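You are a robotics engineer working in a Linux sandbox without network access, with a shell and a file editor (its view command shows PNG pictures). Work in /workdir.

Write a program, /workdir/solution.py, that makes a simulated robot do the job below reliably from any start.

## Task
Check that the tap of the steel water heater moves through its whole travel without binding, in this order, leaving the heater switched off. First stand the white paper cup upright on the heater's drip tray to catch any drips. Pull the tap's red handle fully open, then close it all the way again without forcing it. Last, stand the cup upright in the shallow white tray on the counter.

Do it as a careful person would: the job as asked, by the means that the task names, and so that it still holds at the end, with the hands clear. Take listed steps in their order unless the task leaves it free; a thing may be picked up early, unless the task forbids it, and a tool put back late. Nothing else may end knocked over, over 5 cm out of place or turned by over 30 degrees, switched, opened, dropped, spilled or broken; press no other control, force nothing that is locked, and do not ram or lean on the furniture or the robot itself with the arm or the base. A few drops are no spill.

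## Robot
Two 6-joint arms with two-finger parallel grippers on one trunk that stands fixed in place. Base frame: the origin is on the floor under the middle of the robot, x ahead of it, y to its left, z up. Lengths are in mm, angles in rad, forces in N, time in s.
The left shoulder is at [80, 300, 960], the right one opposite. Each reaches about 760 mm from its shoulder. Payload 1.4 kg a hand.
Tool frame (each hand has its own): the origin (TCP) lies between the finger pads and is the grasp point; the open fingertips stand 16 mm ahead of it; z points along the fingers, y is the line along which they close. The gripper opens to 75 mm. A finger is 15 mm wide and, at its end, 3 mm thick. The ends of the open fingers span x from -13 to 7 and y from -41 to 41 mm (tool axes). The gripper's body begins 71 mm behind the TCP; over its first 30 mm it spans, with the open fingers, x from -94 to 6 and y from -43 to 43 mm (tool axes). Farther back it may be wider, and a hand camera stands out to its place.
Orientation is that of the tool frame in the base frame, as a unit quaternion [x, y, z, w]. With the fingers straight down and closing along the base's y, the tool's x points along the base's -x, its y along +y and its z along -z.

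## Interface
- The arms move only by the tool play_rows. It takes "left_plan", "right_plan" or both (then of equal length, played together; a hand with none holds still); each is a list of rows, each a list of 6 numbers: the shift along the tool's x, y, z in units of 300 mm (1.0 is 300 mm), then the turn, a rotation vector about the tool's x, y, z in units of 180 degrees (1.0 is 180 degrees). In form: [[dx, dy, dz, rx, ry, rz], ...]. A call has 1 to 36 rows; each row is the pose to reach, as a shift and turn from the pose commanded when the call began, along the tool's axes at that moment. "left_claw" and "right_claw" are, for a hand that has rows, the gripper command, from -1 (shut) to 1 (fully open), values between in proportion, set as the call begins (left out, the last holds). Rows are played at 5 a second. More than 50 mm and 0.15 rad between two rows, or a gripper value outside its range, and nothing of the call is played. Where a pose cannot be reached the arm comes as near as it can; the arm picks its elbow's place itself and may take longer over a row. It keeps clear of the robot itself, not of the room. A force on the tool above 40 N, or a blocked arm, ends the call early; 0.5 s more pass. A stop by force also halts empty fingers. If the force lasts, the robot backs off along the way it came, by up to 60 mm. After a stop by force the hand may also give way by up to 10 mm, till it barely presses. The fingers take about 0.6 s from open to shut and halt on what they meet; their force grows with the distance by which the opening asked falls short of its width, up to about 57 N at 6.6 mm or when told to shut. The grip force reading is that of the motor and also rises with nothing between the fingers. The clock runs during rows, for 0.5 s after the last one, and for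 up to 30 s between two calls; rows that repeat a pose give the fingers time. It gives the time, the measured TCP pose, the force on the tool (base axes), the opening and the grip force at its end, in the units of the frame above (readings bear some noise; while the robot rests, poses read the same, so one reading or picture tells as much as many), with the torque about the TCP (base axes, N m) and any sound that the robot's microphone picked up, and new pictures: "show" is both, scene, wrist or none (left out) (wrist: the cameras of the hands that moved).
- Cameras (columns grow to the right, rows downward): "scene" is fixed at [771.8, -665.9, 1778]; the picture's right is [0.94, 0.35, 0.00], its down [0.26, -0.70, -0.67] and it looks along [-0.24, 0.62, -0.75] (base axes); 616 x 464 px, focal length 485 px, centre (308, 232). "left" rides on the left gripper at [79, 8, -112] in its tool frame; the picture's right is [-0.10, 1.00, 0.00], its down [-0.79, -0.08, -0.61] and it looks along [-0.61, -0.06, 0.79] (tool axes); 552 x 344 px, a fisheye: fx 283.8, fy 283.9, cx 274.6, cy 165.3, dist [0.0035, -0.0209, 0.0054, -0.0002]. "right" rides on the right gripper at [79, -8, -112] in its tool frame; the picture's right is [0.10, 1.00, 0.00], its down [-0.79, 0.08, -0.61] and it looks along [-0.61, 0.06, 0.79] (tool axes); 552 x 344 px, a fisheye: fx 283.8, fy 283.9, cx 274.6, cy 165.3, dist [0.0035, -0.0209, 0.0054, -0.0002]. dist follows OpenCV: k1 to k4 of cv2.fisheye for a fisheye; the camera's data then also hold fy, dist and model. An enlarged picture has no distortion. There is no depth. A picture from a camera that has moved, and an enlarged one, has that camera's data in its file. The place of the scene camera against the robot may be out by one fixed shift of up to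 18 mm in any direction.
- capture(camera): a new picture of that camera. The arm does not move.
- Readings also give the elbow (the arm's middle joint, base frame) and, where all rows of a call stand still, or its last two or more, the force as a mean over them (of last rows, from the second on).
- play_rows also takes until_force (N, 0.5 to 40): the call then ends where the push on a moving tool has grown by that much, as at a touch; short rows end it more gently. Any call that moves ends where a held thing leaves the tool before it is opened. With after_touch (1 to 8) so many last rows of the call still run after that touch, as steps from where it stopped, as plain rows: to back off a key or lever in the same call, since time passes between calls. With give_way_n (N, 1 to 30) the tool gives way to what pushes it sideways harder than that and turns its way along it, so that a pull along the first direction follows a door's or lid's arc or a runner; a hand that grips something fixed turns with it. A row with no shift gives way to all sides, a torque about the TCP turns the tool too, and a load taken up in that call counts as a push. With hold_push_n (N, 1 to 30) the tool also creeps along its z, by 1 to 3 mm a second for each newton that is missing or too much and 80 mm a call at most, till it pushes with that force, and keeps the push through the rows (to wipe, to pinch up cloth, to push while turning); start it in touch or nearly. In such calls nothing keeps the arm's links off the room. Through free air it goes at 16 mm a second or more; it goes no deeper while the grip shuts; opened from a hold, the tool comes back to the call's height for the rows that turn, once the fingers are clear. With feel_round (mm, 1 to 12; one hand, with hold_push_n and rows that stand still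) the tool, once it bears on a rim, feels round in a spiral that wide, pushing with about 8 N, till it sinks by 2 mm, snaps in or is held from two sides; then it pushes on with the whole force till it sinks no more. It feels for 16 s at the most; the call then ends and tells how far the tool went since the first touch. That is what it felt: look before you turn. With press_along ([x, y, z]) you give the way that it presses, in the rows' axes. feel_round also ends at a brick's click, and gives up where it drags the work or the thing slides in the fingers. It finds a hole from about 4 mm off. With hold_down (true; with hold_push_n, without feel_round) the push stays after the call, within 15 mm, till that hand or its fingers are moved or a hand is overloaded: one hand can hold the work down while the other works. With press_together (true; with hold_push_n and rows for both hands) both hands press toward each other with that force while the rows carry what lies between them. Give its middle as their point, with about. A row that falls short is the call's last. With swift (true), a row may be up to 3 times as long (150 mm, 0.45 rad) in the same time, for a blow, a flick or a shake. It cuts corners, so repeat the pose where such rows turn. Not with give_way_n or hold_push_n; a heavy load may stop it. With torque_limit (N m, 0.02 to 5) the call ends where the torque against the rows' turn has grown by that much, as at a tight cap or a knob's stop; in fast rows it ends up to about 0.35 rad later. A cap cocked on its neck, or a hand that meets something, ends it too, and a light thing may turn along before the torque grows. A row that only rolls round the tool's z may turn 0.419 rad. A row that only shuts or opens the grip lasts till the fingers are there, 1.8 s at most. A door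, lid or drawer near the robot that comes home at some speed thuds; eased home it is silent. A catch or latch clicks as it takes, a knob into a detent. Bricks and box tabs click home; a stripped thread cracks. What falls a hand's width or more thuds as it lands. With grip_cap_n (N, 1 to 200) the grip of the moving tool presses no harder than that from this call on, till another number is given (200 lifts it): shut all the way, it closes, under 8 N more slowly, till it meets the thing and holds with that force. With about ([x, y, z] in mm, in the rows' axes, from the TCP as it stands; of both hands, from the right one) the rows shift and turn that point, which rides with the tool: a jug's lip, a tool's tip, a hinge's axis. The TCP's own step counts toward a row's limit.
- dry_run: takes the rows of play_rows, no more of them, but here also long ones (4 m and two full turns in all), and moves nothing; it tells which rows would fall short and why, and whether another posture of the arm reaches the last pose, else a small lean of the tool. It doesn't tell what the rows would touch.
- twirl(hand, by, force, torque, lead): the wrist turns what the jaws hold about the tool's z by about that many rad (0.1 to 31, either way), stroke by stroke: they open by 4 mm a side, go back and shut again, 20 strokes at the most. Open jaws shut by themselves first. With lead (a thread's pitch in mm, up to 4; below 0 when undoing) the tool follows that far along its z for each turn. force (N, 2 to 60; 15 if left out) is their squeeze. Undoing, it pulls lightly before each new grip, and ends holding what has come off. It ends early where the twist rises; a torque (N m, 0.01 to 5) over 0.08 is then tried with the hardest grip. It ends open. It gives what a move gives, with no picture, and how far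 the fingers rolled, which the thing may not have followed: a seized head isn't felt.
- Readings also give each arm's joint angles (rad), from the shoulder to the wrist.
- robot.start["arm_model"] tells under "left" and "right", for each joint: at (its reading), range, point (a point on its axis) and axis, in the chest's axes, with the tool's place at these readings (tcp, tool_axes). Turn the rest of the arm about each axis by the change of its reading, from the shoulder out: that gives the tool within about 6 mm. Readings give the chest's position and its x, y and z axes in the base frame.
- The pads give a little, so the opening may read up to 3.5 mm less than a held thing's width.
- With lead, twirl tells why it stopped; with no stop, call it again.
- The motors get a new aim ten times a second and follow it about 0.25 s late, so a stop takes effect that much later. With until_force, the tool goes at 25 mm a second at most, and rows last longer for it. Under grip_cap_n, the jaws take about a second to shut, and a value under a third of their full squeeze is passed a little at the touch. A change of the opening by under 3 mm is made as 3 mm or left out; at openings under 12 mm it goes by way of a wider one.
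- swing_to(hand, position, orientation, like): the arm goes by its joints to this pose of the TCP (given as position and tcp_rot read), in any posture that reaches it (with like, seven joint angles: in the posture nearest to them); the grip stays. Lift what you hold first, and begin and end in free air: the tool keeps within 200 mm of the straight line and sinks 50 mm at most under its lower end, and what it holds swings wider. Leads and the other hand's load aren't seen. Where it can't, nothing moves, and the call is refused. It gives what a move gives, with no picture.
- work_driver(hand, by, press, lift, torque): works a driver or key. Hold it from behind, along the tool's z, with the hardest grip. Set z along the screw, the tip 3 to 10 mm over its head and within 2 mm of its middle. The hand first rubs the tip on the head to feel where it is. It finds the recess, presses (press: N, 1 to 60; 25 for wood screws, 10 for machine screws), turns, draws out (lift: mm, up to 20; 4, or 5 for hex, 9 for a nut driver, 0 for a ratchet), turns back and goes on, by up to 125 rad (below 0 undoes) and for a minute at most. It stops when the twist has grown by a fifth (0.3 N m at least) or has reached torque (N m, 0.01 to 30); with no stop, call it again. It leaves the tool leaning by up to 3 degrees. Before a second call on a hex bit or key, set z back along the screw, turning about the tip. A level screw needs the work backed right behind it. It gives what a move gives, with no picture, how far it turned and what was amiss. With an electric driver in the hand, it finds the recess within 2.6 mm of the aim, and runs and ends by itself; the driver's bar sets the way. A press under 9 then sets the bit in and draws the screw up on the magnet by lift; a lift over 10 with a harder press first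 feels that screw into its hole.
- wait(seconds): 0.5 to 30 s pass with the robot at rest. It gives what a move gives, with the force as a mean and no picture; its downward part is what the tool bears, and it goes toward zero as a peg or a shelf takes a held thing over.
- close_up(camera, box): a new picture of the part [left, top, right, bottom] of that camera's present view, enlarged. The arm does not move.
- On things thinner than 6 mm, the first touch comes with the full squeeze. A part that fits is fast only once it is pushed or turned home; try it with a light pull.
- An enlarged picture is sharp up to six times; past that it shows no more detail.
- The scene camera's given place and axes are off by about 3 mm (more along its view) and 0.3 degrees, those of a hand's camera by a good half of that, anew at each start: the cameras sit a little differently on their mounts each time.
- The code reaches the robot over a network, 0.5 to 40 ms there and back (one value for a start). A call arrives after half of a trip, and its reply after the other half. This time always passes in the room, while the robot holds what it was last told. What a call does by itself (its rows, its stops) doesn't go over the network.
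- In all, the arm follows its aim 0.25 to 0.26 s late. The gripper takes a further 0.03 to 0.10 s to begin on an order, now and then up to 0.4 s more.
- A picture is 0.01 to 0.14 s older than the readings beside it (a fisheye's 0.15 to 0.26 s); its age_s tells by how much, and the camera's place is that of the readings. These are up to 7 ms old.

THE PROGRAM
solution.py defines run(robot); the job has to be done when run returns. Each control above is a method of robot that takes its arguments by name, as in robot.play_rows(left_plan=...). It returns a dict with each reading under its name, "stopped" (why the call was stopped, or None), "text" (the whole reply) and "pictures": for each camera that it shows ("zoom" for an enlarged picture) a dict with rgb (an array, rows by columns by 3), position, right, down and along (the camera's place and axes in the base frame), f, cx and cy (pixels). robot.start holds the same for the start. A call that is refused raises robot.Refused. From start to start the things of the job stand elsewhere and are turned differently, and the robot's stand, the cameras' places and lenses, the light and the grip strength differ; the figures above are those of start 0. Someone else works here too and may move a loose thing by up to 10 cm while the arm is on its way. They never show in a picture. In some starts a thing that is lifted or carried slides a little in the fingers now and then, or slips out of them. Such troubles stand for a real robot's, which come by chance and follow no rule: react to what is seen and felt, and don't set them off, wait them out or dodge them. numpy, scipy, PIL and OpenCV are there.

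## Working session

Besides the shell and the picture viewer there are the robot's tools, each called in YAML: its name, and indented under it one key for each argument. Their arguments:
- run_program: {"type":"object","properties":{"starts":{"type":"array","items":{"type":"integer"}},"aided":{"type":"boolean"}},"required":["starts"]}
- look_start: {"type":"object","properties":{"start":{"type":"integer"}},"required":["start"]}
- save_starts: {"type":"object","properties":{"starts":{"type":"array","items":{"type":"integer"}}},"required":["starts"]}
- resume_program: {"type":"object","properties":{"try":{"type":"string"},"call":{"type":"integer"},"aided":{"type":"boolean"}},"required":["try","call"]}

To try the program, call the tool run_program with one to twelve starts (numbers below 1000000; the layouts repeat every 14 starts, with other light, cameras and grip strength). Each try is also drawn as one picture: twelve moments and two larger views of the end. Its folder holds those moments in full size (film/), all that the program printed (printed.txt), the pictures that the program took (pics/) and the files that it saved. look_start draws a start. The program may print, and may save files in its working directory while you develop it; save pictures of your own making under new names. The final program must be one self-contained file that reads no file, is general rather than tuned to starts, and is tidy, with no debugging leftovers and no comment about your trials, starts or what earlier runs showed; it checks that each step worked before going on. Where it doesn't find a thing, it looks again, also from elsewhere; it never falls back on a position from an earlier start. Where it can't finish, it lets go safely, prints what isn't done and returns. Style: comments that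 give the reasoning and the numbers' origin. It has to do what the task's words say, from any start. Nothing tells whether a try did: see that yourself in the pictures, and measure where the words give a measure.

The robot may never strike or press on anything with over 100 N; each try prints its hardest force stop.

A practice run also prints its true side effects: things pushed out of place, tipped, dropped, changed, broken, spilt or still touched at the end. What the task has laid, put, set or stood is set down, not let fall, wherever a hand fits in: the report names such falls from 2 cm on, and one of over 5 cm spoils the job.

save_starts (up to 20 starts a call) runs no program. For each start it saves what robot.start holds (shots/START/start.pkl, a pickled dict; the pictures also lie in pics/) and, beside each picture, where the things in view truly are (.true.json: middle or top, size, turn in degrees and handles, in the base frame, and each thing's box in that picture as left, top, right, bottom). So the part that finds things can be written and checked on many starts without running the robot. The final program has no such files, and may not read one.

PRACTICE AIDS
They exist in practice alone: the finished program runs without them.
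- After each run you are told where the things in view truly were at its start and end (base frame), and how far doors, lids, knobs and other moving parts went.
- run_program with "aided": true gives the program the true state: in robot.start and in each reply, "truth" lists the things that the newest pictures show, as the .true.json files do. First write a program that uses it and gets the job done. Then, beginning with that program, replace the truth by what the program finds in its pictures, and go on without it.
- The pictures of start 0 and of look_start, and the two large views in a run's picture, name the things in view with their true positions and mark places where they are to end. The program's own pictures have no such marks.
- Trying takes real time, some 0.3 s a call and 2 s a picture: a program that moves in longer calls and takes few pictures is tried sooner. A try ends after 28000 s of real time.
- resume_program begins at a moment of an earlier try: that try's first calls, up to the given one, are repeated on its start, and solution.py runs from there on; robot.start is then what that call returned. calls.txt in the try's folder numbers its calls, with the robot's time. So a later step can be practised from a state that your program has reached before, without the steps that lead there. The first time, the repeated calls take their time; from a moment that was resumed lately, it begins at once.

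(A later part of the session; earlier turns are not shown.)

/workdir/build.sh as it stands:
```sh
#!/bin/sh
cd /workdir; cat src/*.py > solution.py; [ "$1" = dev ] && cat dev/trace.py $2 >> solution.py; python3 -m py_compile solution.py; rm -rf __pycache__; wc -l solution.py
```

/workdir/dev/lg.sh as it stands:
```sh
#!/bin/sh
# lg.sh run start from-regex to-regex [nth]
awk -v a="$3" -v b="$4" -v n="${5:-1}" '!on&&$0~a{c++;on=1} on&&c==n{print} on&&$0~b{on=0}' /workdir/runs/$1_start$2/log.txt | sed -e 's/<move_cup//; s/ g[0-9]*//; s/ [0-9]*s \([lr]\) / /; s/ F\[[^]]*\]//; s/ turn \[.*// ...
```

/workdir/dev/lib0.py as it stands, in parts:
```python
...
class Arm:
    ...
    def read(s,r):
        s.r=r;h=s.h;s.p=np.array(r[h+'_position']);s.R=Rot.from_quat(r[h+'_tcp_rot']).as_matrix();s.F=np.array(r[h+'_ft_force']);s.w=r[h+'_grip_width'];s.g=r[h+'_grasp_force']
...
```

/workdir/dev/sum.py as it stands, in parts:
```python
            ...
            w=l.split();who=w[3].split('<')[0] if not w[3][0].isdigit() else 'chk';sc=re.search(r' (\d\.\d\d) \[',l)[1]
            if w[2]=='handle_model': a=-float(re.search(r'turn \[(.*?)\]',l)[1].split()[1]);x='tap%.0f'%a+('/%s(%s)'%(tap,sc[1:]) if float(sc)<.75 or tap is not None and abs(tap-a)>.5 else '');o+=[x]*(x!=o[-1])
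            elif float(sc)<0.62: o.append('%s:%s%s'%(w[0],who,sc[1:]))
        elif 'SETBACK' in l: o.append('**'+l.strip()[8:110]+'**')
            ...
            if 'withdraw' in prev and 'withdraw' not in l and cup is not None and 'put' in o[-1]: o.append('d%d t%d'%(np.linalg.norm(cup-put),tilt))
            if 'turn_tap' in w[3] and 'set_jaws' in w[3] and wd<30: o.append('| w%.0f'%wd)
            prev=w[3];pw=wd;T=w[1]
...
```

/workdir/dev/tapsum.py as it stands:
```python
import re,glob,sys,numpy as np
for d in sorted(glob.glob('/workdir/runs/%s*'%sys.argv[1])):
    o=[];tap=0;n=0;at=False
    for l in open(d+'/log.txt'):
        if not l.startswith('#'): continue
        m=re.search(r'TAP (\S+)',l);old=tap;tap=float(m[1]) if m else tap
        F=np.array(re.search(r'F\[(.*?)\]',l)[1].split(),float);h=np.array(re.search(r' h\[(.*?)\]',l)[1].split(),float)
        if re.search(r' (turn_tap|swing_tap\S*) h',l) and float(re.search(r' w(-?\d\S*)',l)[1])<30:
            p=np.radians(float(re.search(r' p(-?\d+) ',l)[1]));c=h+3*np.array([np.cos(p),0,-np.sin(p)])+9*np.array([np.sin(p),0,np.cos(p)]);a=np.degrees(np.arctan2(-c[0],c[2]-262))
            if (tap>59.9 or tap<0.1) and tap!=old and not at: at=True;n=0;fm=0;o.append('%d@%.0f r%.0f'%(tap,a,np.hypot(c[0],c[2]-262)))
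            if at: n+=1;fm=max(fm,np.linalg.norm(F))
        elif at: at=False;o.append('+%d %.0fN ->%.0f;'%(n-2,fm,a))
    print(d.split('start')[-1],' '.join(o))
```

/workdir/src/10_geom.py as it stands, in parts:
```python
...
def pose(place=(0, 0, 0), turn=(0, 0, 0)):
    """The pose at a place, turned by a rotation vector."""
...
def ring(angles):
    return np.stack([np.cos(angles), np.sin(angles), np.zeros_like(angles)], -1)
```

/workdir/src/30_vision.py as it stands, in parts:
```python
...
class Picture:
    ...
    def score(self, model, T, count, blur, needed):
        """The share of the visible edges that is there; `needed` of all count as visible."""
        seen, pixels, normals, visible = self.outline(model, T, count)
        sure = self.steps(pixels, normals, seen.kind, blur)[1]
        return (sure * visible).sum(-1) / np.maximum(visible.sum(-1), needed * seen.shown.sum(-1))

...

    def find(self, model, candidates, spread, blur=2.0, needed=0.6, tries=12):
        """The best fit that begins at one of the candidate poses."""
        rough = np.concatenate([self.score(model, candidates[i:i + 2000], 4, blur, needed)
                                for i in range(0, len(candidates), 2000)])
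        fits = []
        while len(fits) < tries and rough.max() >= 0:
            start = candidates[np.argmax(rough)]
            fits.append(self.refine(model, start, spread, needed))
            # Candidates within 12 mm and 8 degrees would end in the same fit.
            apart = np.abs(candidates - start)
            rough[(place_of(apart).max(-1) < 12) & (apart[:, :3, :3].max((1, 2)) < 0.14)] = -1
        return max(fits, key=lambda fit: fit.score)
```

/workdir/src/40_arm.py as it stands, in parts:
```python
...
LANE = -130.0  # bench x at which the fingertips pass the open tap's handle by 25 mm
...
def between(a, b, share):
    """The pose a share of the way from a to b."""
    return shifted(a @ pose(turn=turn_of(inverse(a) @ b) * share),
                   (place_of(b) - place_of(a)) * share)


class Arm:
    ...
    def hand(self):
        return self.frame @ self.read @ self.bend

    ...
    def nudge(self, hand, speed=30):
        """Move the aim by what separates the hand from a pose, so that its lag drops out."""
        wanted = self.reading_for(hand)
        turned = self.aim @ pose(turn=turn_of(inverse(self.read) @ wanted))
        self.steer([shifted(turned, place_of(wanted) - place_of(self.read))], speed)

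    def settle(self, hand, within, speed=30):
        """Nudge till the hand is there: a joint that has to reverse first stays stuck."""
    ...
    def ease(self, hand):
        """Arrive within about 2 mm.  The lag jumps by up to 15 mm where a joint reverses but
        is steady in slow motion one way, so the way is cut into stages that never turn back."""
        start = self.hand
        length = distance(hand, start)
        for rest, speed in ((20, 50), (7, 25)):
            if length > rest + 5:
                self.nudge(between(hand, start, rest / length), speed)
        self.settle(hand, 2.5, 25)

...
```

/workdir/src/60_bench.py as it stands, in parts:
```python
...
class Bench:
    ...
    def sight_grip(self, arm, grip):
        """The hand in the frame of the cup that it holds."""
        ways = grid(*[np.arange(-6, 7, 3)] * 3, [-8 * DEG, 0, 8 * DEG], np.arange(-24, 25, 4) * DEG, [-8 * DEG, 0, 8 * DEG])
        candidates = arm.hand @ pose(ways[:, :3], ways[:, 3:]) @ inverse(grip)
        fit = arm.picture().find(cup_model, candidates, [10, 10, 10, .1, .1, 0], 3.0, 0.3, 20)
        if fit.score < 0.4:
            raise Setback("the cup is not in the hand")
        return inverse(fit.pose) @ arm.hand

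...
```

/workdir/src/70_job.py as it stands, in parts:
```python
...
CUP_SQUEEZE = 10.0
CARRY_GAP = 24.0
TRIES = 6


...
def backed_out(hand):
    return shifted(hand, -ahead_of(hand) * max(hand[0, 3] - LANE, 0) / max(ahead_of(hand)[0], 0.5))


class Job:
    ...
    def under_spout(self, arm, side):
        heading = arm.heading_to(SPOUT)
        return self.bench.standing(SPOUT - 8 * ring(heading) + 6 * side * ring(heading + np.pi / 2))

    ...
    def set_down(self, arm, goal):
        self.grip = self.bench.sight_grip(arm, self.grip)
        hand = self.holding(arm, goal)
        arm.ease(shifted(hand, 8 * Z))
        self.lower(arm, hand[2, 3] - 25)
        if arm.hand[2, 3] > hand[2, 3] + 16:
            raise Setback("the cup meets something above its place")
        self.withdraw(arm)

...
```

```bash
cd /workdir; dev/lg.sh 010 10 'sight_cup<pick' 'SETBACK|set_jaws<pick' 2; cat > dev/err.py <<'E'
import re,glob,sys,numpy as np
for d in sorted(sum((glob.glob('/workdir/runs/%s*'%a) for a in sys.argv[1:]),[])):
    L=open(d+'/log.txt').read().split('\n');m=re.search(r'\[\[([\d.]+), ([-\d.]+)',L[0]);P=np.array([float(m[1]),float(m[2]),860-52.5]);o=[];cup=None
    for i,l in enumerate(L):
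        m=re.search(r'CUP\[(.*?)\] t(\d+)',l)
        if m: cup=np.array(m[1].split(),float)-P
        if 'FIT cup' in l and cup is not None and float(re.search(r' (\d\.\d\d) \[',l)[1])>.55:
            v=[np.array(x.split(),float) for x in re.findall(r'\[(.*?)\]',l)];e=v[0]-cup;e[:2]-=52*np.radians(v[1]);w=l.split()[3]
            k={'sight_cup<move_cup':'look','sight_cup<pick<move_cup':'pre','sight_grip<set_down<move_cup':'put'}.get(w)
            if k: o.append('%s(%d,%d,%d)'%(k,*np.round(e)))
    print(d.split('start')[-1],' '.join(o[:6]))
E
python3 dev/err.py 009 010
```

```text
  f26 sight_cup<pick 0.76 [-44.3  18.6 131.3] axis [0.2 0.7]
#117 s<pick h[-34 -28 161] y13 p13 lag[1 -8 9] w30.0
#118 ease<pick h[-30 -28 155] y11 p15 lag[4 -11 19] w30.0
#119 ease<pick h[-26 -28 142] y13 p16 lag[11 -17 29] w30.0
#120 s<ease<pick h[-25 -27 137] y13 p16 lag[18 -24 41] w29.6
  SETBACK s<ease<pick something holds up the right hand
13 look(-2,6,4) pre(-7,-7,1) put(-6,-2,-2) look(-3,2,3) pre(-4,4,-2) put(-4,-2,1)
2 look(-2,2,0) pre(-7,4,-2) put(-4,-1,1) look(-1,4,2) pre(-2,6,-2) put(0,2,2)
3 look(-2,2,2) pre(0,3,0) put(-6,-4,-1) look(-2,0,4) pre(-1,4,1) put(-8,1,-5)
4 look(7,4,7) pre(-4,-13,-1) put(8,-8,-17) look(-3,-1,4) pre(-2,-1,2) put(-9,-3,-4)
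7 look(0,2,0) pre(-5,-1,1) put(-6,0,4) look(-3,4,2) pre(0,2,-1) put(-1,4,2)
8 look(1,4,-1) pre(-5,5,1) put(-2,-4,-2) look(-3,3,4) pre(-1,3,-1) put(0,-1,4)
1 look(-4,7,1) pre(-5,-2,0) put(-3,-10,-15) look(5,0,1) pre(-5,-1,5) put(-9,-2,-6)
10 look(3,3,0) pre(0,4,1) put(-2,-3,2) look(6,0,0) pre(-15,14,2) look(2,2,2)
12 look(-2,3,2) pre(-5,-2,0) put(-6,-4,0) look(-3,4,1) pre(-1,5,-2) put(0,3,3)
14 look(-5,0,1) pre(-10,-2,-1) put(-3,3,2) look(-2,3,3) pre(-10,2,3) put(-4,-2,-3)
17 look(-2,1,1) pre(-3,1,-2) put(-3,-2,1) look(-3,0,3) pre(-3,3,1) put(-5,3,-7)
18 look(4,8,7) pre(-3,-9,0) put(-7,-4,-1) look(-2,0,3) pre(-5,-1,3) put(-10,-4,-1)
5 look(-2,3,3) pre(-6,0,0) put(-7,-1,0) look(-1,4,4) pre(-5,4,0) put(7,0,5)
6 look(-1,4,-1) pre(-3,1,0) put(-5,-4,3) look(-2,4,3) pre(-1,2,-1) put(-3,0,4)
9 look(-6,4,0) pre(-3,-2,-1) put(-2,-6,-12) look(-3,-3,4) pre(-5,-1,1) put(-4,1,-2)
```

```bash
cd /workdir && python3 - <<'E'
p='src/70_job.py';s=open(p).read()
s=s.replace("SPOUT - 8 * ring(heading) + 6 * side","SPOUT - 16 * ring(heading) + 3 * side")
s=s.replace("max(hand[0, 3] - LANE, 0) / max(","max(hand[0, 3] - CARRY_LANE, 0) / max(")
s=s.replace("CARRY_GAP = 24.0\n","CARRY_GAP = 24.0\nCARRY_LANE = -90.0\n")
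s=s.replace("hand[2, 3] - 25)","hand[2, 3] - 35)")
open(p,'w').write(s)
p='src/40_arm.py';s=open(p).read()
s=s.replace("self.nudge(between(hand, start, rest / length), speed)","self.settle(between(hand, start, rest / length), np.inf, speed)")
open(p,'w').write(s)
p='src/30_vision.py';s=open(p).read()
s=s.replace('''needed=0.6, tries=12):
        """The best fit that begins at one of the candidate poses."""''','''needed=0.6, tries=12, lift=0.0):
        """The best fit that begins at one of the candidate poses.  In choosing it, each
        mm of height counts as `lift` of score."""''')
s=s.replace("key=lambda fit: fit.score)","key=lambda fit: fit.score + lift * fit.pose[2, 3])")
open(p,'w').write(s)
p='src/60_bench.py';s=open(p).read()
s=s.replace("3.0, 0.3, 20)","3.0, 0.3, 20, 0.01)")
open(p,'w').write(s)
p='dev/sum.py';s=open(p).read()
s=s.replace("            if 'turn_tap' in w[3]","            if 'set_jaws' in w[3] and 'withdraw' in w[3] and cup is None: o.append('w%.1f put'%pw)\n            if 'turn_tap' in w[3]")
s=s.replace("            elif float(sc)<0.62:","            elif float(sc)<0.58:").replace("o+=[x]*(x!=o[-1])","o+=[x]*(x not in o[-1:])")
open(p,'w').write(s)
E
./build.sh dev
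```

```text
1158 solution.py
```

run_program:
  starts: [20,21,22,23,24,26,27,28,29,30,31,32]

```text
start 20: the program ran to its end; ended at 435 s after 274 calls; force stops 0; side effects: tasting tray was pushed out of place; picture: runs/011_start20/film.png
truly, at the start (base frame, mm): paper cup middle [555.0, 431.0, 913.0], turned 14.0 degrees; hot water drip tray top [660.0, 70.0, 884.0], turned -90.0 degrees; hot water tap middle [700.0, 70.0, 1182.0], turned to 0.0 degrees (shut 0.0, open 60.0); tasting tray top [597.0, -230.0, 864.0], turned -11.0 degrees; tasting tray middle [597.0, -230.0, 875.0], turned -11.0 degrees; sauce dish middle [590.0, 750.0, 874.0], turned 180.0 degrees; sauce cupboard door middle [479.0, -201.0, 471.0], turned to 0.0 degrees (shut 0.0, open 105.0); soy sauce pump plunger middle [696.0, 590.0, 1064.0], slid to -0.0 (shut 0.0, open 13.0)
truly, at the end (base frame, mm): paper cup middle [557.0, -130.0, 917.0], turned -47.0 degrees; hot water drip tray top [660.0, 70.0, 884.0], turned -90.0 degrees; hot water tap middle [700.0, 70.0, 1182.0], turned to -0.0 degrees (shut 0.0, open 60.0); tasting tray top [602.0, -178.0, 864.0], turned -19.0 degrees; tasting tray middle [602.0, -178.0, 875.0], turned -19.0 degrees; sauce dish middle [590.0, 750.0, 874.0], turned 180.0 degrees; sauce cupboard door middle [479.0, -201.0, 471.0], turned to 0.0 degrees (shut 0.0, open 105.0); soy sauce pump plunger middle [696.0, 590.0, 1064.0], slid to -0.0 (shut 0.0, open 13.0)
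truly, parts that move: hot water tap turns from 0 (shut) to 60 (open) degrees: 0 at the start, 0 to 60 on the way, -0 at the end; sauce cupboard door turns from 0 (shut) to 105 (open) degrees: 0 at the start, 0 to 0 on the way, 0 at the end; soy sauce pump plunger slides from 0 (shut) to 13 (open) mm: -0 at the start, -0 to -0 on the way, -0 at the end; instant water heater power switch turns from 0 (shut) to 90 (open) degrees: 0 at the start, 0 to 0 on the way, 0 at the end; dial turns from 0 (shut) to 355 (open) degrees: 0 at the start, 0 to 0 on the way, 0 at the end
Setback: something holds up the left hand.
Setback: something holds up the left hand.

start 21: the program ran to its end; ended at 283 s after 183 calls; force stops 0; side effects: none; picture: runs/011_start21/film.png
truly, at the start (base frame, mm): paper cup middle [548.0, 358.0, 913.0], turned 168.0 degrees; hot water drip tray top [660.0, 120.0, 884.0], turned -90.0 degrees; hot water tap middle [700.0, 120.0, 1182.0], turned to 0.0 degrees (shut 0.0, open 60.0); tasting tray top [582.0, -242.0, 864.0], turned -37.0 degrees; tasting tray middle [582.0, -242.0, 875.0], turned -37.0 degrees; sauce dish middle [590.0, 800.0, 874.0], turned 180.0 degrees; noodle boiler power switch middle [487.0, -635.0, 920.0], turned to 0.0 degrees (shut 0.0, open 90.0); soy sauce pump plunger middle [696.0, 640.0, 1064.0], slid to -0.0 (shut 0.0, open 13.0)
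truly, at the end (base frame, mm): paper cup middle [549.0, -173.0, 917.0], turned 161.0 degrees; hot water drip tray top [660.0, 120.0, 884.0], turned -90.0 degrees; hot water tap middle [700.0, 120.0, 1182.0], turned to -0.0 degrees (shut 0.0, open 60.0); tasting tray middle [582.0, -242.0, 875.0], turned -37.0 degrees; noodle boiler power switch middle [487.0, -635.0, 920.0], turned to 0.0 degrees (shut 0.0, open 90.0); sauce dish middle [590.0, 800.0, 874.0], turned 180.0 degrees
truly, parts that move: hot water tap turns from 0 (shut) to 60 (open) degrees: 0 at the start, 0 to 60 on the way, -0 at the end; noodle boiler power switch turns from 0 (shut) to 90 (open) degrees: 0 at the start, 0 to 0 on the way, 0 at the end; soy sauce pump plunger slides from 0 (shut) to 13 (open) mm: -0 at the start, -0 to -0 on the way, -0 at the end; instant water heater power switch turns from 0 (shut) to 90 (open) degrees: 0 at the start, 0 to 0 on the way, 0 at the end

start 22: the program ran to its end; ended at 560 s after 352 calls; force stops 0; side effects: tasting cup tipped; picture: runs/011_start22/film.png
truly, at the start (base frame, mm): paper cup middle [778.0, 360.0, 913.0], turned -147.0 degrees; hot water drip tray top [710.0, 120.0, 884.0], turned -90.0 degrees; hot water tap middle [750.0, 120.0, 1182.0], turned to 0.0 degrees (shut 0.0, open 60.0); tasting tray top [642.0, -258.0, 864.0], turned 167.0 degrees; tasting tray middle [642.0, -258.0, 875.0], turned 167.0 degrees; noodle boiler power switch middle [537.0, -635.0, 920.0], turned to 0.0 degrees (shut 0.0, open 90.0)
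truly, at the end (base frame, mm): paper cup middle [691.0, 125.0, 923.0], turned -103.0 degrees; hot water drip tray top [710.0, 120.0, 884.0], turned -90.0 degrees; hot water tap middle [750.0, 120.0, 1182.0], turned to -0.0 degrees (shut 0.0, open 60.0); tasting tray top [643.0, -260.0, 864.0], turned 167.0 degrees; tasting tray middle [643.0, -260.0, 875.0], turned 167.0 degrees; noodle boiler power switch middle [537.0, -635.0, 920.0], turned to 0.0 degrees (shut 0.0, open 90.0)
truly, parts that move: hot water tap turns from 0 (shut) to 60 (open) degrees: 0 at the start, 0 to 60 on the way, -0 at the end; noodle boiler power switch turns from 0 (shut) to 90 (open) degrees: 0 at the start, 0 to 0 on the way, 0 at the end; instant water heater power switch turns from 0 (shut) to 90 (open) degrees: 0 at the start, 0 to 0 on the way, 0 at the end; soy sauce pump plunger slides from 0 (shut) to 13 (open) mm: -0 at the start, -0 to -0 on the way, -0 at the end; dial turns from 0 (shut) to 355 (open) degrees: 0 at the start, 0 to 0 on the way, 0 at the end
Setback: something holds up the left hand.
Setback: the cup is not to be seen.
Setback: the cup is not to be seen.
Setback: the cup is not to be seen.
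Setback: the cup is not to be seen.
Setback: the cup is not to be seen.
Setback: the cup is not to be seen.
Not done: stand the cup in the white tray

start 23: the program ran to its end; ended at 240 s after 161 calls; force stops 0; side effects: none; picture: runs/011_start23/film.png
truly, at the start (base frame, mm): paper cup middle [544.0, 350.0, 913.0], turned -103.0 degrees; hot water drip tray top [660.0, 20.0, 884.0], turned -90.0 degrees; hot water tap middle [700.0, 20.0, 1182.0], turned to 0.0 degrees (shut 0.0, open 60.0); tasting tray top [712.0, -336.0, 864.0], turned -8.0 degrees; sauce dish middle [590.0, 700.0, 874.0], turned 180.0 degrees; tasting tray middle [712.0, -336.0, 875.0], turned -8.0 degrees; soy sauce pump plunger middle [696.0, 540.0, 1064.0], slid to -0.0 (shut 0.0, open 13.0); sauce dish middle [710.0, 700.0, 874.0], turned 180.0 degrees; sauce cupboard door middle [479.0, -251.0, 471.0], turned to 0.0 degrees (shut 0.0, open 105.0)
truly, at the end (base frame, mm): paper cup middle [702.0, -331.0, 917.0], turned -165.0 degrees; hot water drip tray top [660.0, 20.0, 884.0], turned -90.0 degrees; hot water tap middle [700.0, 20.0, 1182.0], turned to -0.0 degrees (shut 0.0, open 60.0); sauce dish middle [590.0, 700.0, 874.0], turned 180.0 degrees; tasting tray middle [712.0, -336.0, 875.0], turned -8.0 degrees; soy sauce pump plunger middle [696.0, 540.0, 1064.0], slid to -0.0 (shut 0.0, open 13.0); sauce dish middle [710.0, 700.0, 874.0], turned 180.0 degrees; sauce cupboard door middle [479.0, -251.0, 471.0], turned to 0.0 degrees (shut 0.0, open 105.0)
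truly, parts that move: hot water tap turns from 0 (shut) to 60 (open) degrees: 0 at the start, 0 to 60 on the way, -0 at the end; soy sauce pump plunger slides from 0 (shut) to 13 (open) mm: -0 at the start, -0 to -0 on the way, -0 at the end; sauce cupboard door turns from 0 (shut) to 105 (open) degrees: 0 at the start, 0 to 0 on the way, 0 at the end; instant water heater power switch turns from 0 (shut) to 90 (open) degrees: 0 at the start, 0 to 0 on the way, 0 at the end; dial turns from 0 (shut) to 355 (open) degrees: 0 at the start, 0 to 0 on the way, 0 at the end

start 24: the program ran to its end; ended at 366 s after 231 calls; force stops 0; side effects: none; picture: runs/011_start24/film.png
truly, at the start (base frame, mm): paper cup middle [710.0, 297.0, 913.0], turned 42.0 degrees; hot water drip tray top [660.0, 70.0, 884.0], turned -90.0 degrees; hot water tap middle [700.0, 70.0, 1182.0], turned to 0.0 degrees (shut 0.0, open 60.0); tasting tray top [696.0, -280.0, 864.0], turned 100.0 degrees; tasting tray middle [696.0, -280.0, 875.0], turned 100.0 degrees; noodle boiler power switch middle [487.0, -685.0, 920.0], turned to 0.0 degrees (shut 0.0, open 90.0); sauce cupboard door middle [479.0, -201.0, 471.0], turned to 0.0 degrees (shut 0.0, open 105.0); tasting bowl middle [629.0, 244.0, 515.0], turned -88.0 degrees
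truly, at the end (base frame, mm): paper cup middle [697.0, -277.0, 917.0], turned -19.0 degrees; hot water drip tray top [660.0, 70.0, 884.0], turned -90.0 degrees; hot water tap middle [700.0, 70.0, 1182.0], turned to 0.0 degrees (shut 0.0, open 60.0); tasting tray top [696.0, -280.0, 864.0], turned 100.0 degrees; tasting tray middle [696.0, -280.0, 875.0], turned 100.0 degrees; noodle boiler power switch middle [487.0, -685.0, 920.0], turned to 0.0 degrees (shut 0.0, open 90.0); sauce cupboard door middle [479.0, -201.0, 471.0], turned to 0.0 degrees (shut 0.0, open 105.0); tasting bowl middle [629.0, 244.0, 515.0], turned -88.0 degrees
truly, parts that move: hot water tap turns from 0 (shut) to 60 (open) degrees: 0 at the start, 0 to 60 on the way, 0 at the end; noodle boiler power switch turns from 0 (shut) to 90 (open) degrees: 0 at the start, 0 to 0 on the way, 0 at the end; sauce cupboard door turns from 0 (shut) to 105 (open) degrees: 0 at the start, 0 to 0 on the way, 0 at the end; instant water heater power switch turns from 0 (shut) to 90 (open) degrees: 0 at the start, 0 to 0 on the way, 0 at the end; soy sauce pump plunger slides from 0 (shut) to 13 (open) mm: -0 at the start, -0 to -0 on the way, -0 at the end; dial turns from 0 (shut) to 355 (open) degrees: 0 at the start, 0 to 0 on the way, 0 at the end
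Setback: the cup is out of reach.
Setback: the cup is out of reach.
Setback: the cup is out of reach.

start 26: the program ran to its end; ended at 405 s after 257 calls; force stops 0; side effects: none; picture: runs/011_start26/film.png
truly, at the start (base frame, mm): paper cup middle [562.0, 523.0, 913.0], turned -41.0 degrees; hot water drip tray top [660.0, 120.0, 884.0], turned -90.0 degrees; hot water tap middle [700.0, 120.0, 1182.0], turned to 0.0 degrees (shut 0.0, open 60.0); tasting tray top [659.0, -221.0, 864.0], turned -75.0 degrees; tasting tray middle [659.0, -221.0, 875.0], turned -75.0 degrees; noodle boiler power switch middle [487.0, -635.0, 920.0], turned to 0.0 degrees (shut 0.0, open 90.0); sauce dish middle [590.0, 800.0, 874.0], turned 180.0 degrees; sauce cupboard door middle [479.0, -151.0, 471.0], turned to 0.0 degrees (shut 0.0, open 105.0)
truly, at the end (base frame, mm): paper cup middle [615.0, -158.0, 917.0], turned -37.0 degrees; hot water drip tray top [660.0, 120.0, 884.0], turned -90.0 degrees; hot water tap middle [700.0, 120.0, 1182.0], turned to -0.0 degrees (shut 0.0, open 60.0); tasting tray middle [668.0, -232.0, 875.0], turned -75.0 degrees; noodle boiler power switch middle [487.0, -635.0, 920.0], turned to 0.0 degrees (shut 0.0, open 90.0); sauce dish middle [590.0, 800.0, 874.0], turned 180.0 degrees; sauce cupboard door middle [479.0, -151.0, 471.0], turned to 0.0 degrees (shut 0.0, open 105.0)
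truly, parts that move: hot water tap turns from 0 (shut) to 60 (open) degrees: 0 at the start, 0 to 60 on the way, -0 at the end; noodle boiler power switch turns from 0 (shut) to 90 (open) degrees: 0 at the start, 0 to 0 on the way, 0 at the end; sauce cupboard door turns from 0 (shut) to 105 (open) degrees: 0 at the start, 0 to 0 on the way, 0 at the end; instant water heater power switch turns from 0 (shut) to 90 (open) degrees: 0 at the start, 0 to 0 on the way, 0 at the end; soy sauce pump plunger slides from 0 (shut) to 13 (open) mm: -0 at the start, -0 to -0 on the way, -0 at the end; dial turns from 0 (shut) to 355 (open) degrees: 0 at the start, 0 to 0 on the way, 0 at the end
Setback: something holds up the left hand.

start 27: the program ran to its end; ended at 322 s after 200 calls; force stops 0; side effects: none; picture: runs/011_start27/film.png
truly, at the start (base frame, mm): paper cup middle [676.0, 505.0, 913.0], turned -41.0 degrees; hot water drip tray top [660.0, 120.0, 884.0], turned -90.0 degrees; hot water tap middle [700.0, 120.0, 1182.0], turned to 0.0 degrees (shut 0.0, open 60.0); tasting tray top [701.0, -302.0, 864.0], turned -161.0 degrees; tasting tray middle [701.0, -302.0, 875.0], turned -161.0 degrees; sauce dish middle [590.0, 800.0, 874.0], turned 180.0 degrees; sauce cupboard door middle [479.0, -151.0, 471.0], turned to 0.0 degrees (shut 0.0, open 105.0); soy sauce pump plunger middle [696.0, 640.0, 1064.0], slid to -0.0 (shut 0.0, open 13.0)
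truly, at the end (base frame, mm): paper cup middle [745.0, -298.0, 917.0], turned -155.0 degrees; hot water drip tray top [660.0, 120.0, 884.0], turned -90.0 degrees; hot water tap middle [700.0, 120.0, 1182.0], turned to -0.0 degrees (shut 0.0, open 60.0); tasting tray top [701.0, -302.0, 864.0], turned -161.0 degrees; tasting tray middle [701.0, -302.0, 875.0], turned -161.0 degrees; sauce dish middle [590.0, 800.0, 874.0], turned 180.0 degrees; sauce cupboard door middle [479.0, -151.0, 471.0], turned to 0.0 degrees (shut 0.0, open 105.0); soy sauce pump plunger middle [696.0, 640.0, 1064.0], slid to -0.0 (shut 0.0, open 13.0)
truly, parts that move: hot water tap turns from 0 (shut) to 60 (open) degrees: 0 at the start, 0 to 60 on the way, -0 at the end; sauce cupboard door turns from 0 (shut) to 105 (open) degrees: 0 at the start, 0 to 0 on the way, 0 at the end; soy sauce pump plunger slides from 0 (shut) to 13 (open) mm: -0 at the start, -0 to -0 on the way, -0 at the end; instant water heater power switch turns from 0 (shut) to 90 (open) degrees: 0 at the start, 0 to 0 on the way, 0 at the end; dial turns from 0 (shut) to 355 (open) degrees: 0 at the start, 0 to 0 on the way, 0 at the end; noodle boiler power switch turns from 0 (shut) to 90 (open) degrees: 0 at the start, 0 to 0 on the way, 0 at the end; noodle boiler left basket lift slides from 0 (shut) to 165 (open) mm: 0 at the start, 0 to 0 on the way, 0 at the end
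Setback: the cup is out of reach.

start 28: the program ran to its end; ended at 226 s after 154 calls; force stops 0; side effects: none; picture: runs/011_start28/film.png
truly, at the start (base frame, mm): paper cup middle [511.0, 311.0, 913.0], turned 160.0 degrees; hot water drip tray top [660.0, 20.0, 884.0], turned -90.0 degrees; hot water tap middle [700.0, 20.0, 1182.0], turned to 0.0 degrees (shut 0.0, open 60.0); tasting tray top [603.0, -277.0, 864.0], turned 30.0 degrees; tasting tray middle [603.0, -277.0, 875.0], turned 30.0 degrees
truly, at the end (base frame, mm): paper cup middle [616.0, -282.0, 917.0], turned 90.0 degrees; hot water drip tray top [660.0, 20.0, 884.0], turned -90.0 degrees; hot water tap middle [700.0, 20.0, 1182.0], turned to -0.0 degrees (shut 0.0, open 60.0); tasting tray top [603.0, -277.0, 864.0], turned 30.0 degrees; tasting tray middle [603.0, -277.0, 875.0], turned 30.0 degrees
truly, parts that move: hot water tap turns from 0 (shut) to 60 (open) degrees: 0 at the start, 0 to 60 on the way, -0 at the end; instant water heater power switch turns from 0 (shut) to 90 (open) degrees: 0 at the start, 0 to 0 on the way, 0 at the end; soy sauce pump plunger slides from 0 (shut) to 13 (open) mm: -0 at the start, -0 to -0 on the way, -0 at the end; dial turns from 0 (shut) to 355 (open) degrees: 0 at the start, 0 to 0 on the way, 0 at the end

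start 29: the program ran to its end; ended at 365 s after 214 calls; force stops 0; side effects: tasting cup tipped; picture: runs/011_start29/film.png
truly, at the start (base frame, mm): paper cup middle [550.0, 425.0, 913.0], turned -106.0 degrees; hot water drip tray top [660.0, 70.0, 884.0], turned -90.0 degrees; hot water tap middle [700.0, 70.0, 1182.0], turned to 0.0 degrees (shut 0.0, open 60.0); tasting tray top [688.0, -267.0, 864.0], turned 145.0 degrees; tasting tray middle [688.0, -267.0, 875.0], turned 145.0 degrees; sauce dish middle [590.0, 750.0, 874.0], turned 180.0 degrees; soy sauce pump plunger middle [696.0, 590.0, 1064.0], slid to -0.0 (shut 0.0, open 13.0); sauce cupboard door middle [479.0, -201.0, 471.0], turned to 0.0 degrees (shut 0.0, open 105.0); sauce dish middle [710.0, 750.0, 874.0], turned 180.0 degrees
truly, at the end (base frame, mm): paper cup middle [569.0, 441.0, 899.0], turned -103.0 degrees; hot water drip tray top [660.0, 70.0, 884.0], turned -90.0 degrees; hot water tap middle [700.0, 70.0, 1182.0], turned to 0.0 degrees (shut 0.0, open 60.0); tasting tray top [688.0, -267.0, 864.0], turned 145.0 degrees; tasting tray middle [688.0, -267.0, 875.0], turned 145.0 degrees; sauce dish middle [590.0, 750.0, 874.0], turned 180.0 degrees; noodle boiler power switch middle [487.0, -685.0, 920.0], turned to 0.0 degrees (shut 0.0, open 90.0); soy sauce pump plunger middle [696.0, 590.0, 1064.0], slid to -0.0 (shut 0.0, open 13.0); sauce cupboard door middle [479.0, -201.0, 471.0], turned to 0.0 degrees (shut 0.0, open 105.0); sauce dish middle [710.0, 750.0, 874.0], turned 180.0 degrees
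truly, parts that move: hot water tap turns from 0 (shut) to 60 (open) degrees: 0 at the start, 0 to 0 on the way, 0 at the end; soy sauce pump plunger slides from 0 (shut) to 13 (open) mm: -0 at the start, -0 to -0 on the way, -0 at the end; sauce cupboard door turns from 0 (shut) to 105 (open) degrees: 0 at the start, 0 to 0 on the way, 0 at the end; instant water heater power switch turns from 0 (shut) to 90 (open) degrees: 0 at the start, 0 to 0 on the way, 0 at the end; dial turns from 0 (shut) to 355 (open) degrees: 0 at the start, 0 to 0 on the way, 0 at the end; noodle boiler power switch turns from 0 (shut) to 90 (open) degrees: 0 at the start, 0 to 0 on the way, 0 at the end
Setback: something holds up the left hand.
Setback: the cup is not to be seen.
Setback: the cup is not to be seen.
Setback: the cup is not to be seen.
Setback: the cup is not to be seen.
Setback: the cup is not to be seen.
Setback: the cup is not to be seen.
Not done: stand the cup on the drip tray

start 30: the program ran to its end; ended at 290 s after 194 calls; force stops 0; side effects: none; picture: runs/011_start30/film.png
truly, at the start (base frame, mm): paper cup middle [591.0, 303.0, 913.0], turned -141.0 degrees; hot water drip tray top [660.0, 120.0, 884.0], turned -90.0 degrees; hot water tap middle [700.0, 120.0, 1182.0], turned to 0.0 degrees (shut 0.0, open 60.0); tasting tray top [618.0, -290.0, 864.0], turned 171.0 degrees; tasting tray middle [618.0, -290.0, 875.0], turned 171.0 degrees; noodle boiler power switch middle [487.0, -635.0, 920.0], turned to 0.0 degrees (shut 0.0, open 90.0); tasting bowl middle [629.0, 294.0, 515.0], turned -88.0 degrees; sauce cupboard door middle [479.0, -151.0, 471.0], turned to 0.0 degrees (shut 0.0, open 105.0)
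truly, at the end (base frame, mm): paper cup middle [638.0, -288.0, 917.0], turned -154.0 degrees; hot water drip tray top [660.0, 120.0, 884.0], turned -90.0 degrees; hot water tap middle [700.0, 120.0, 1182.0], turned to -0.0 degrees (shut 0.0, open 60.0); tasting tray top [618.0, -290.0, 864.0], turned 171.0 degrees; tasting tray middle [618.0, -290.0, 875.0], turned 171.0 degrees; noodle boiler power switch middle [487.0, -635.0, 920.0], turned to 0.0 degrees (shut 0.0, open 90.0); tasting bowl middle [629.0, 294.0, 515.0], turned -88.0 degrees; sauce cupboard door middle [479.0, -151.0, 471.0], turned to 0.0 degrees (shut 0.0, open 105.0)
truly, parts that move: hot water tap turns from 0 (shut) to 60 (open) degrees: 0 at the start, 0 to 60 on the way, -0 at the end; noodle boiler power switch turns from 0 (shut) to 90 (open) degrees: 0 at the start, 0 to 0 on the way, 0 at the end; sauce cupboard door turns from 0 (shut) to 105 (open) degrees: 0 at the start, 0 to 0 on the way, 0 at the end; instant water heater power switch turns from 0 (shut) to 90 (open) degrees: 0 at the start, 0 to 0 on the way, 0 at the end; soy sauce pump plunger slides from 0 (shut) to 13 (open) mm: -0 at the start, -0 to -0 on the way, -0 at the end; dial turns from 0 (shut) to 355 (open) degrees: 0 at the start, 0 to 0 on the way, 0 at the end; noodle boiler left basket lift slides from 0 (shut) to 165 (open) mm: 0 at the start, 0 to 0 on the way, 0 at the end
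Setback: the right arm stopped: stopped in row 6 (right hand): the held thing left the tool; the commanded pose is now the measured one.

start 31: the program ran to its end; ended at 232 s after 159 calls; force stops 0; side effects: none; picture: runs/011_start31/film.png
truly, at the start (base frame, mm): paper cup middle [694.0, 245.0, 913.0], turned -99.0 degrees; hot water drip tray top [660.0, 70.0, 884.0], turned -90.0 degrees; hot water tap middle [700.0, 70.0, 1182.0], turned to 0.0 degrees (shut 0.0, open 60.0); tasting tray top [615.0, -333.0, 864.0], turned 20.0 degrees; tasting tray middle [615.0, -333.0, 875.0], turned 20.0 degrees; sauce cupboard door middle [479.0, -201.0, 471.0], turned to 0.0 degrees (shut 0.0, open 105.0); tasting bowl middle [629.0, 244.0, 515.0], turned -88.0 degrees
truly, at the end (base frame, mm): paper cup middle [634.0, -336.0, 917.0], turned -154.0 degrees; hot water drip tray top [660.0, 70.0, 884.0], turned -90.0 degrees; hot water tap middle [700.0, 70.0, 1182.0], turned to -0.0 degrees (shut 0.0, open 60.0); tasting tray top [615.0, -333.0, 864.0], turned 20.0 degrees; tasting tray middle [615.0, -333.0, 875.0], turned 20.0 degrees; sauce cupboard door middle [479.0, -201.0, 471.0], turned to 0.0 degrees (shut 0.0, open 105.0); tasting bowl middle [629.0, 244.0, 515.0], turned -88.0 degrees
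truly, parts that move: hot water tap turns from 0 (shut) to 60 (open) degrees: 0 at the start, 0 to 60 on the way, -0 at the end; sauce cupboard door turns from 0 (shut) to 105 (open) degrees: 0 at the start, 0 to 0 on the way, 0 at the end; instant water heater power switch turns from 0 (shut) to 90 (open) degrees: 0 at the start, 0 to 0 on the way, 0 at the end; soy sauce pump plunger slides from 0 (shut) to 13 (open) mm: -0 at the start, -0 to -0 on the way, -0 at the end; dial turns from 0 (shut) to 355 (open) degrees: 0 at the start, 0 to 0 on the way, 0 at the end; noodle boiler left basket lift slides from 0 (shut) to 165 (open) mm: 0 at the start, 0 to 0 on the way, 0 at the end

start 32: the program ran to its end; ended at 260 s after 171 calls; force stops 0; side effects: none; picture: runs/011_start32/film.png
truly, at the start (base frame, mm): paper cup middle [794.0, 363.0, 913.0], turned -97.0 degrees; hot water drip tray top [660.0, 20.0, 884.0], turned -90.0 degrees; hot water tap middle [700.0, 20.0, 1182.0], turned to 0.0 degrees (shut 0.0, open 60.0); tasting tray top [768.0, -323.0, 864.0], turned -16.0 degrees; tasting tray middle [768.0, -323.0, 875.0], turned -16.0 degrees; soy sauce pump plunger middle [696.0, 540.0, 1064.0], slid to -0.0 (shut 0.0, open 13.0); sauce cupboard door middle [479.0, -251.0, 471.0], turned to 0.0 degrees (shut 0.0, open 105.0); sauce dish middle [590.0, 700.0, 874.0], turned 180.0 degrees; noodle boiler power switch middle [487.0, -735.0, 920.0], turned to 0.0 degrees (shut 0.0, open 90.0); tasting bowl middle [628.0, 397.0, 515.0], turned -87.0 degrees
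truly, at the end (base frame, mm): paper cup middle [729.0, -311.0, 917.0], turned -164.0 degrees; hot water drip tray top [660.0, 20.0, 884.0], turned -90.0 degrees; hot water tap middle [700.0, 20.0, 1182.0], turned to -0.0 degrees (shut 0.0, open 60.0); tasting tray top [768.0, -323.0, 864.0], turned -16.0 degrees; tasting tray middle [768.0, -323.0, 875.0], turned -16.0 degrees; soy sauce pump plunger middle [696.0, 540.0, 1064.0], slid to -0.0 (shut 0.0, open 13.0); sauce cupboard door middle [479.0, -251.0, 471.0], turned to 0.0 degrees (shut 0.0, open 105.0); sauce dish middle [590.0, 700.0, 874.0], turned 180.0 degrees; noodle boiler power switch middle [487.0, -735.0, 920.0], turned to 0.0 degrees (shut 0.0, open 90.0); tasting bowl middle [628.0, 397.0, 515.0], turned -87.0 degrees
truly, parts that move: hot water tap turns from 0 (shut) to 60 (open) degrees: 0 at the start, 0 to 60 on the way, -0 at the end; soy sauce pump plunger slides from 0 (shut) to 13 (open) mm: -0 at the start, -0 to -0 on the way, -0 at the end; sauce cupboard door turns from 0 (shut) to 105 (open) degrees: 0 at the start, 0 to 0 on the way, 0 at the end; noodle boiler power switch turns from 0 (shut) to 90 (open) degrees: 0 at the start, 0 to 0 on the way, 0 at the end; instant water heater power switch turns from 0 (shut) to 90 (open) degrees: 0 at the start, 0 to 0 on the way, 0 at the end; dial turns from 0 (shut) to 355 (open) degrees: 0 at the start, 0 to 0 on the way, 0 at the end
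```

```bash
cd /workdir && python3 dev/sum.py 011
```

```text
20: 435s | L p30 w6.8 mv0 **settle<ease<set_down something holds up the left hand** **settle<ease<set_down something holds up the left hand** w5.7 put f13:find_cup.32 | L p30 w7.0 mv0 w7.0 put tap-0 | w23 tap60 | w23 tap-0 | L p26 w6.2 mv0 f38:sight_grip.57 f39:scene_tray.57 **settle<ease<set_down something holds up the left hand** f42:sight_grip.52 **settle<carry<recover something holds up the left hand** w3.8 put | L p32 w6.5 mv0 w5.7 put f56:find_cup.43 f57:find_cup.28
21: 281s | L p30 w8.1 mv0 w7.9 put | L p30 w7.7 mv0 w7.9 put tap-0 | w23 tap60 | w23 tap-0 | L p30 w5.9 mv0 w5.7 put f40:find_cup.49
22: 560s | L p15 w10.3 mv0 w7.2 put tap0 | w22 tap60 | w24 tap0 f23:find_cup.54 | L p18 w6.0 mv0 **settle<ease<set_down something holds up the left hand** f33:sight_grip.52 f34:sight_grip.52 **settle<ease<set_down something holds up the left hand** w2.5 put f37:find_cup.34 f38:find_cup.25 f40:find_cup.26 f41:find_cup.35 f42:find_cup.34 f43:find_cup.36 f45:find_cup.30 f46:find_cup.39 f47:find_cup.35 f48:find_cup.39 **find_cup<cup_in_tray the cup is not to be seen** w75.0 put f51:find_cup.35 f52:find_cup.19 f54:find_cup.27 f55:find_cup.37 f56:find_cup.35 f57:find_cup.35 f59:find_cup.31 f60:find_cup.40 f61:find_cup.41 f62:find_cup.38 **find_cup<cup_in_tray the cup is not to be seen** w75.0 put f65:find_cup.36 f66:find_cup.22 f68:find_cup.26 f69:find_cup.35 f70:find_cup.34 f71:find_cup.38 f73:find_cup.35 f74:find_cup.41 f75:find_cup.36 f76:find_cup.38 **find_cup<cup_in_tray the cup is not to be seen** w75.0 put f79:find_cup.37 f80:find_cup.20 f82:find_cup.26 f83:find_cup.36 f84:find_cup.35 f85:find_cup.39 f87:find_cup.32 f88:find_cup.41 f89:find_cup.38 f90:find_cup.38 **find_cup<cup_in_tray the cup is not to be seen**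 w75.0 put f93:find_cup.37 f94:find_cup.22 f96:find_cup.25 f97:find_cup.36 f98:find_cup.35 f99:find_cup.38 f101:find_cup.31 f102:find_cup.41 f103:find_cup.41 f104:find_cup.40 **find_cup<cup_in_tray the cup is not to be seen** w75.0 put f107:find_cup.36 f108:find_cup.20 f110:find_cup.27 f111:find_cup.35 f112:find_cup.34 f113:find_cup.37 f115:find_cup.35 f116:find_cup.38 f117:find_cup.36 f118:find_cup.37 **find_cup<cup_in_tray the cup is not to be seen** w75.0 put
23: 238s | L p30 w7.0 mv0 w7.0 put tap-0 | w23 tap60 | w24 tap-0 | R p28 w8.1 mv0 w7.7 put
24: 366s | L p30 w9.2 mv0 w9.0 put tap-0 | w23 tap60 | w23 tap-0 f21:scene_tray.55 **move_cup the cup is out of reach** w74.6 put f29:scene_tray.55 **move_cup the cup is out of reach** w74.6 put f37:scene_tray.57 **move_cup the cup is out of reach** w74.6 put | R p25 w8.0 mv0 w7.8 put f58:find_cup.56 f59:find_cup.57
26: 405s | L p30 w6.4 mv0 w6.4 put | L p30 w6.1 mv0 w5.8 put tap-0 | w23 tap60 | w23 tap-0 | L p25 w7.4 mv0 **settle<ease<set_down something holds up the left hand** **settle<ease<set_down something holds up the left hand** w6.4 put | L p23 w7.7 mv0 w6.7 put f53:find_cup.49 f54:find_cup.31
27: 322s | L p30 w7.0 mv0 w6.8 put tap-0 | w23 tap60 | w23 tap-0 | R p19 w8.0 mv0 f28:scene_tray.48 f29:scene_tray.52 w7.6 put f31:scene_tray.48 f32:scene_tray.49 f36:find_cup.39 **move_cup the cup is out of reach** w75.0 put f40:scene_tray.49 f41:scene_tray.50 f43:find_tray.53 f46:find_cup.38
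28: 224s | L p30 w7.0 mv0 w6.2 put tap-0 | w23 tap60 | w24 tap-0 | R p28 w9.8 mv0 f28:scene_tray.54 w9.8 put
29: 364s | L p30 w7.6 mv0 **settle<ease<set_down something holds up the left hand** f13:sight_grip.35 **sight_grip<set_down<recover the cup is not in the hand** w4.0 put f15:find_cup.34 f16:find_cup.36 f17:find_cup.37 f18:find_cup.48 f20:find_cup.37 f21:find_cup.45 f22:find_cup.40 f23:find_cup.28 f24:find_cup.39 f25:find_cup.21 **find_cup<cup_under_spout the cup is not to be seen** f26:find_cup.39 f27:find_cup.23 f29:find_cup.34 f30:find_cup.37 f31:find_cup.37 f32:find_cup.45 f34:find_cup.43 f35:find_cup.45 f36:find_cup.34 f37:find_cup.31 **find_cup<cup_under_spout the cup is not to be seen** w74.9 put f39:find_cup.42 f40:find_cup.46 f41:find_cup.38 f42:find_cup.30 f44:find_cup.35 f45:find_cup.38 f46:find_cup.36 f47:find_cup.50 f48:find_cup.38 f49:find_cup.23 f51:sight_cup.33 **sight_cup<move_cup the cup is not to be seen** w74.9 put f53:find_cup.44 f54:find_cup.44 f55:find_cup.33 f56:find_cup.35 f58:find_cup.35 f59:find_cup.38 f60:find_cup.35 f61:find_cup.46 f62:find_cup.39 f63:find_cup.23 **find_cup<cup_under_spout the cup is not to be seen** f64:find_cup.41 f65:find_cup.22 f67:find_cup.42 f68:find_cup.48 f69:find_cup.37 f70:find_cup.32 f72:find_cup.32 f73:find_cup.37 f74:find_cup.37 f75:find_cup.46 **find_cup<cup_under_spout the cup is not to be seen** w74.5 put f77:find_cup.35 f78:find_cup.37 f79:find_cup.35 f80:find_cup.46 f82:find_cup.42 f83:find_cup.44 f84:find_cup.37 f85:find_cup.34 f86:find_cup.38 f87:find_cup.22 **find_cup<cup_under_spout the cup is not to be seen**
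30: 290s | L p30 w6.1 mv0 w6.3 put tap-0 | w23 tap60 | w23 tap-0 | R p19 w11.8 mv0 **_p<settle<carry the right arm stopped: stopped in row 6 (right hand): the held thing left the tool; th** !#131 stopped in row 6 (right hand): the held thing left the tool; the comma w26.0 put | R p30 w5.9 mv0 w5.7 put f41:find_cup.40 f42:find_cup.20
31: 230s | L p30 w6.5 mv0 w6.5 put tap-0 | w23 tap60 | w23 tap-0 | R p24 w7.7 mv0 f27:sight_grip.49 w7.6 put
32: 258s | L p19 w12.0 mv0 w8.9 put tap-0 | w23 tap60 | w23 tap-0 | R p28 w7.9 mv0 w7.7 put
```

```bash
cd /workdir; dev/lg.sh 011 29 'sight_grip<carry' 'SETBACK' 1 | sed -n '1p;8,30p'; echo; dev/lg.sh 011 22 'sight_grip<set_down' 'SETBACK|set_jaws' 2; echo; dev/lg.sh 011 26 'sight_grip<set_down' 'SETBACK|set_jaws' 3; grep -B3 'sight_grip<set_down' runs/011_start26/log.txt | sed -n 11,14p | cut -c1-120
```

```text
  f08 sight_grip<carry 0.66 [-163.   352.5  146.5] axis [8.3 4.1]
  f09 sight_grip<carry 0.72 [-134.4  133.3  159.9] axis [-18.4   3.7]
#27 s<carry h[-102 118 130] y-10 p17 lag[-3 3 -3] w6.1
#28 s<carry h[-90 61 131] y-15 p15 lag[-3 3 -1] w6.1
#29 s<carry h[-41 47 132] y-16 p15 lag[-1 2 3] w6.1
  f10 sight_grip<set_down 0.65 [-74.9  16.3 164.6] axis [-21.5   6.6]
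#31 s<ease<set_down h[-39 46 131] y-14 p19 lag[2 2 15] w6.1
#32 s<ease<set_down h[-33 45 129] y-10 p24 lag[12 1 39] w6.1
  SETBACK s<ease<set_down something holds up the left hand

  f31 sight_grip<set_down 0.65 [-196.6 -306.7  163.8] axis [13.7 -8.4]
#136 s<ease<set_down h[-147 -297 128] y-34 p10 lag[-3 0 11] w6.0
#137 s<ease<set_down h[-136 -302 120] y-35 p6 lag[-1 -1 19] w6.0
#138 s<ease<set_down h[-132 -303 120] y-36 p4 lag[1 -1 33] w6.0
#139 s<ease<set_down h[-132 -304 119] y-37 p4 lag[4 -3 46] w6.0
  SETBACK s<ease<set_down something holds up the left hand

  f37 sight_grip<set_down 0.69 [-116.9 -266.1  166.5] axis [-3.3  1.2]
#173 s<ease<set_down h[-87 -238 117] y-25 p28 lag[1 2 -3] w7.0
#174 s<ease<set_down h[-82 -241 112] y-25 p26 lag[3 1 5] w7.0
#175 s<ease<set_down h[-81 -242 112] y-25 p25 lag[5 -0 20] w7.0
#176 s<ease<set_down h[-80 -242 110] y-24 p26 lag[7 -1 34] w7.0
#177 s<ease<set_down h[-80 -242 109] y-24 p26 lag[10 -3 46] w7.0
  SETBACK s<ease<set_down something holds up the left hand
#169 262s l settle<carry<move_cup h[-92 -234 147] y-26 p28 lag[1 1 -3][0 0 0] F[-7 7 -2] w7.0 g30
  f35 FIT tray_model scene_tray<tray_has_moved<move_cup 0.63 [ -27.8 -339.9    0.1] axis [ 0. -0.] turn [  0.   -0.  105
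  f36 FIT tray_model scene_tray<tray_has_moved<move_cup 0.88 [ -40.1 -343.1    0.4] axis [-0.  0.] turn [ -0.    0.  105
  f37 FIT cup_model sight_grip<set_down<move_cup 0.69 [-116.9 -266.1  166.5] axis [-3.3  1.2] turn [ -0.3  -3.5 -28.5] 0
```

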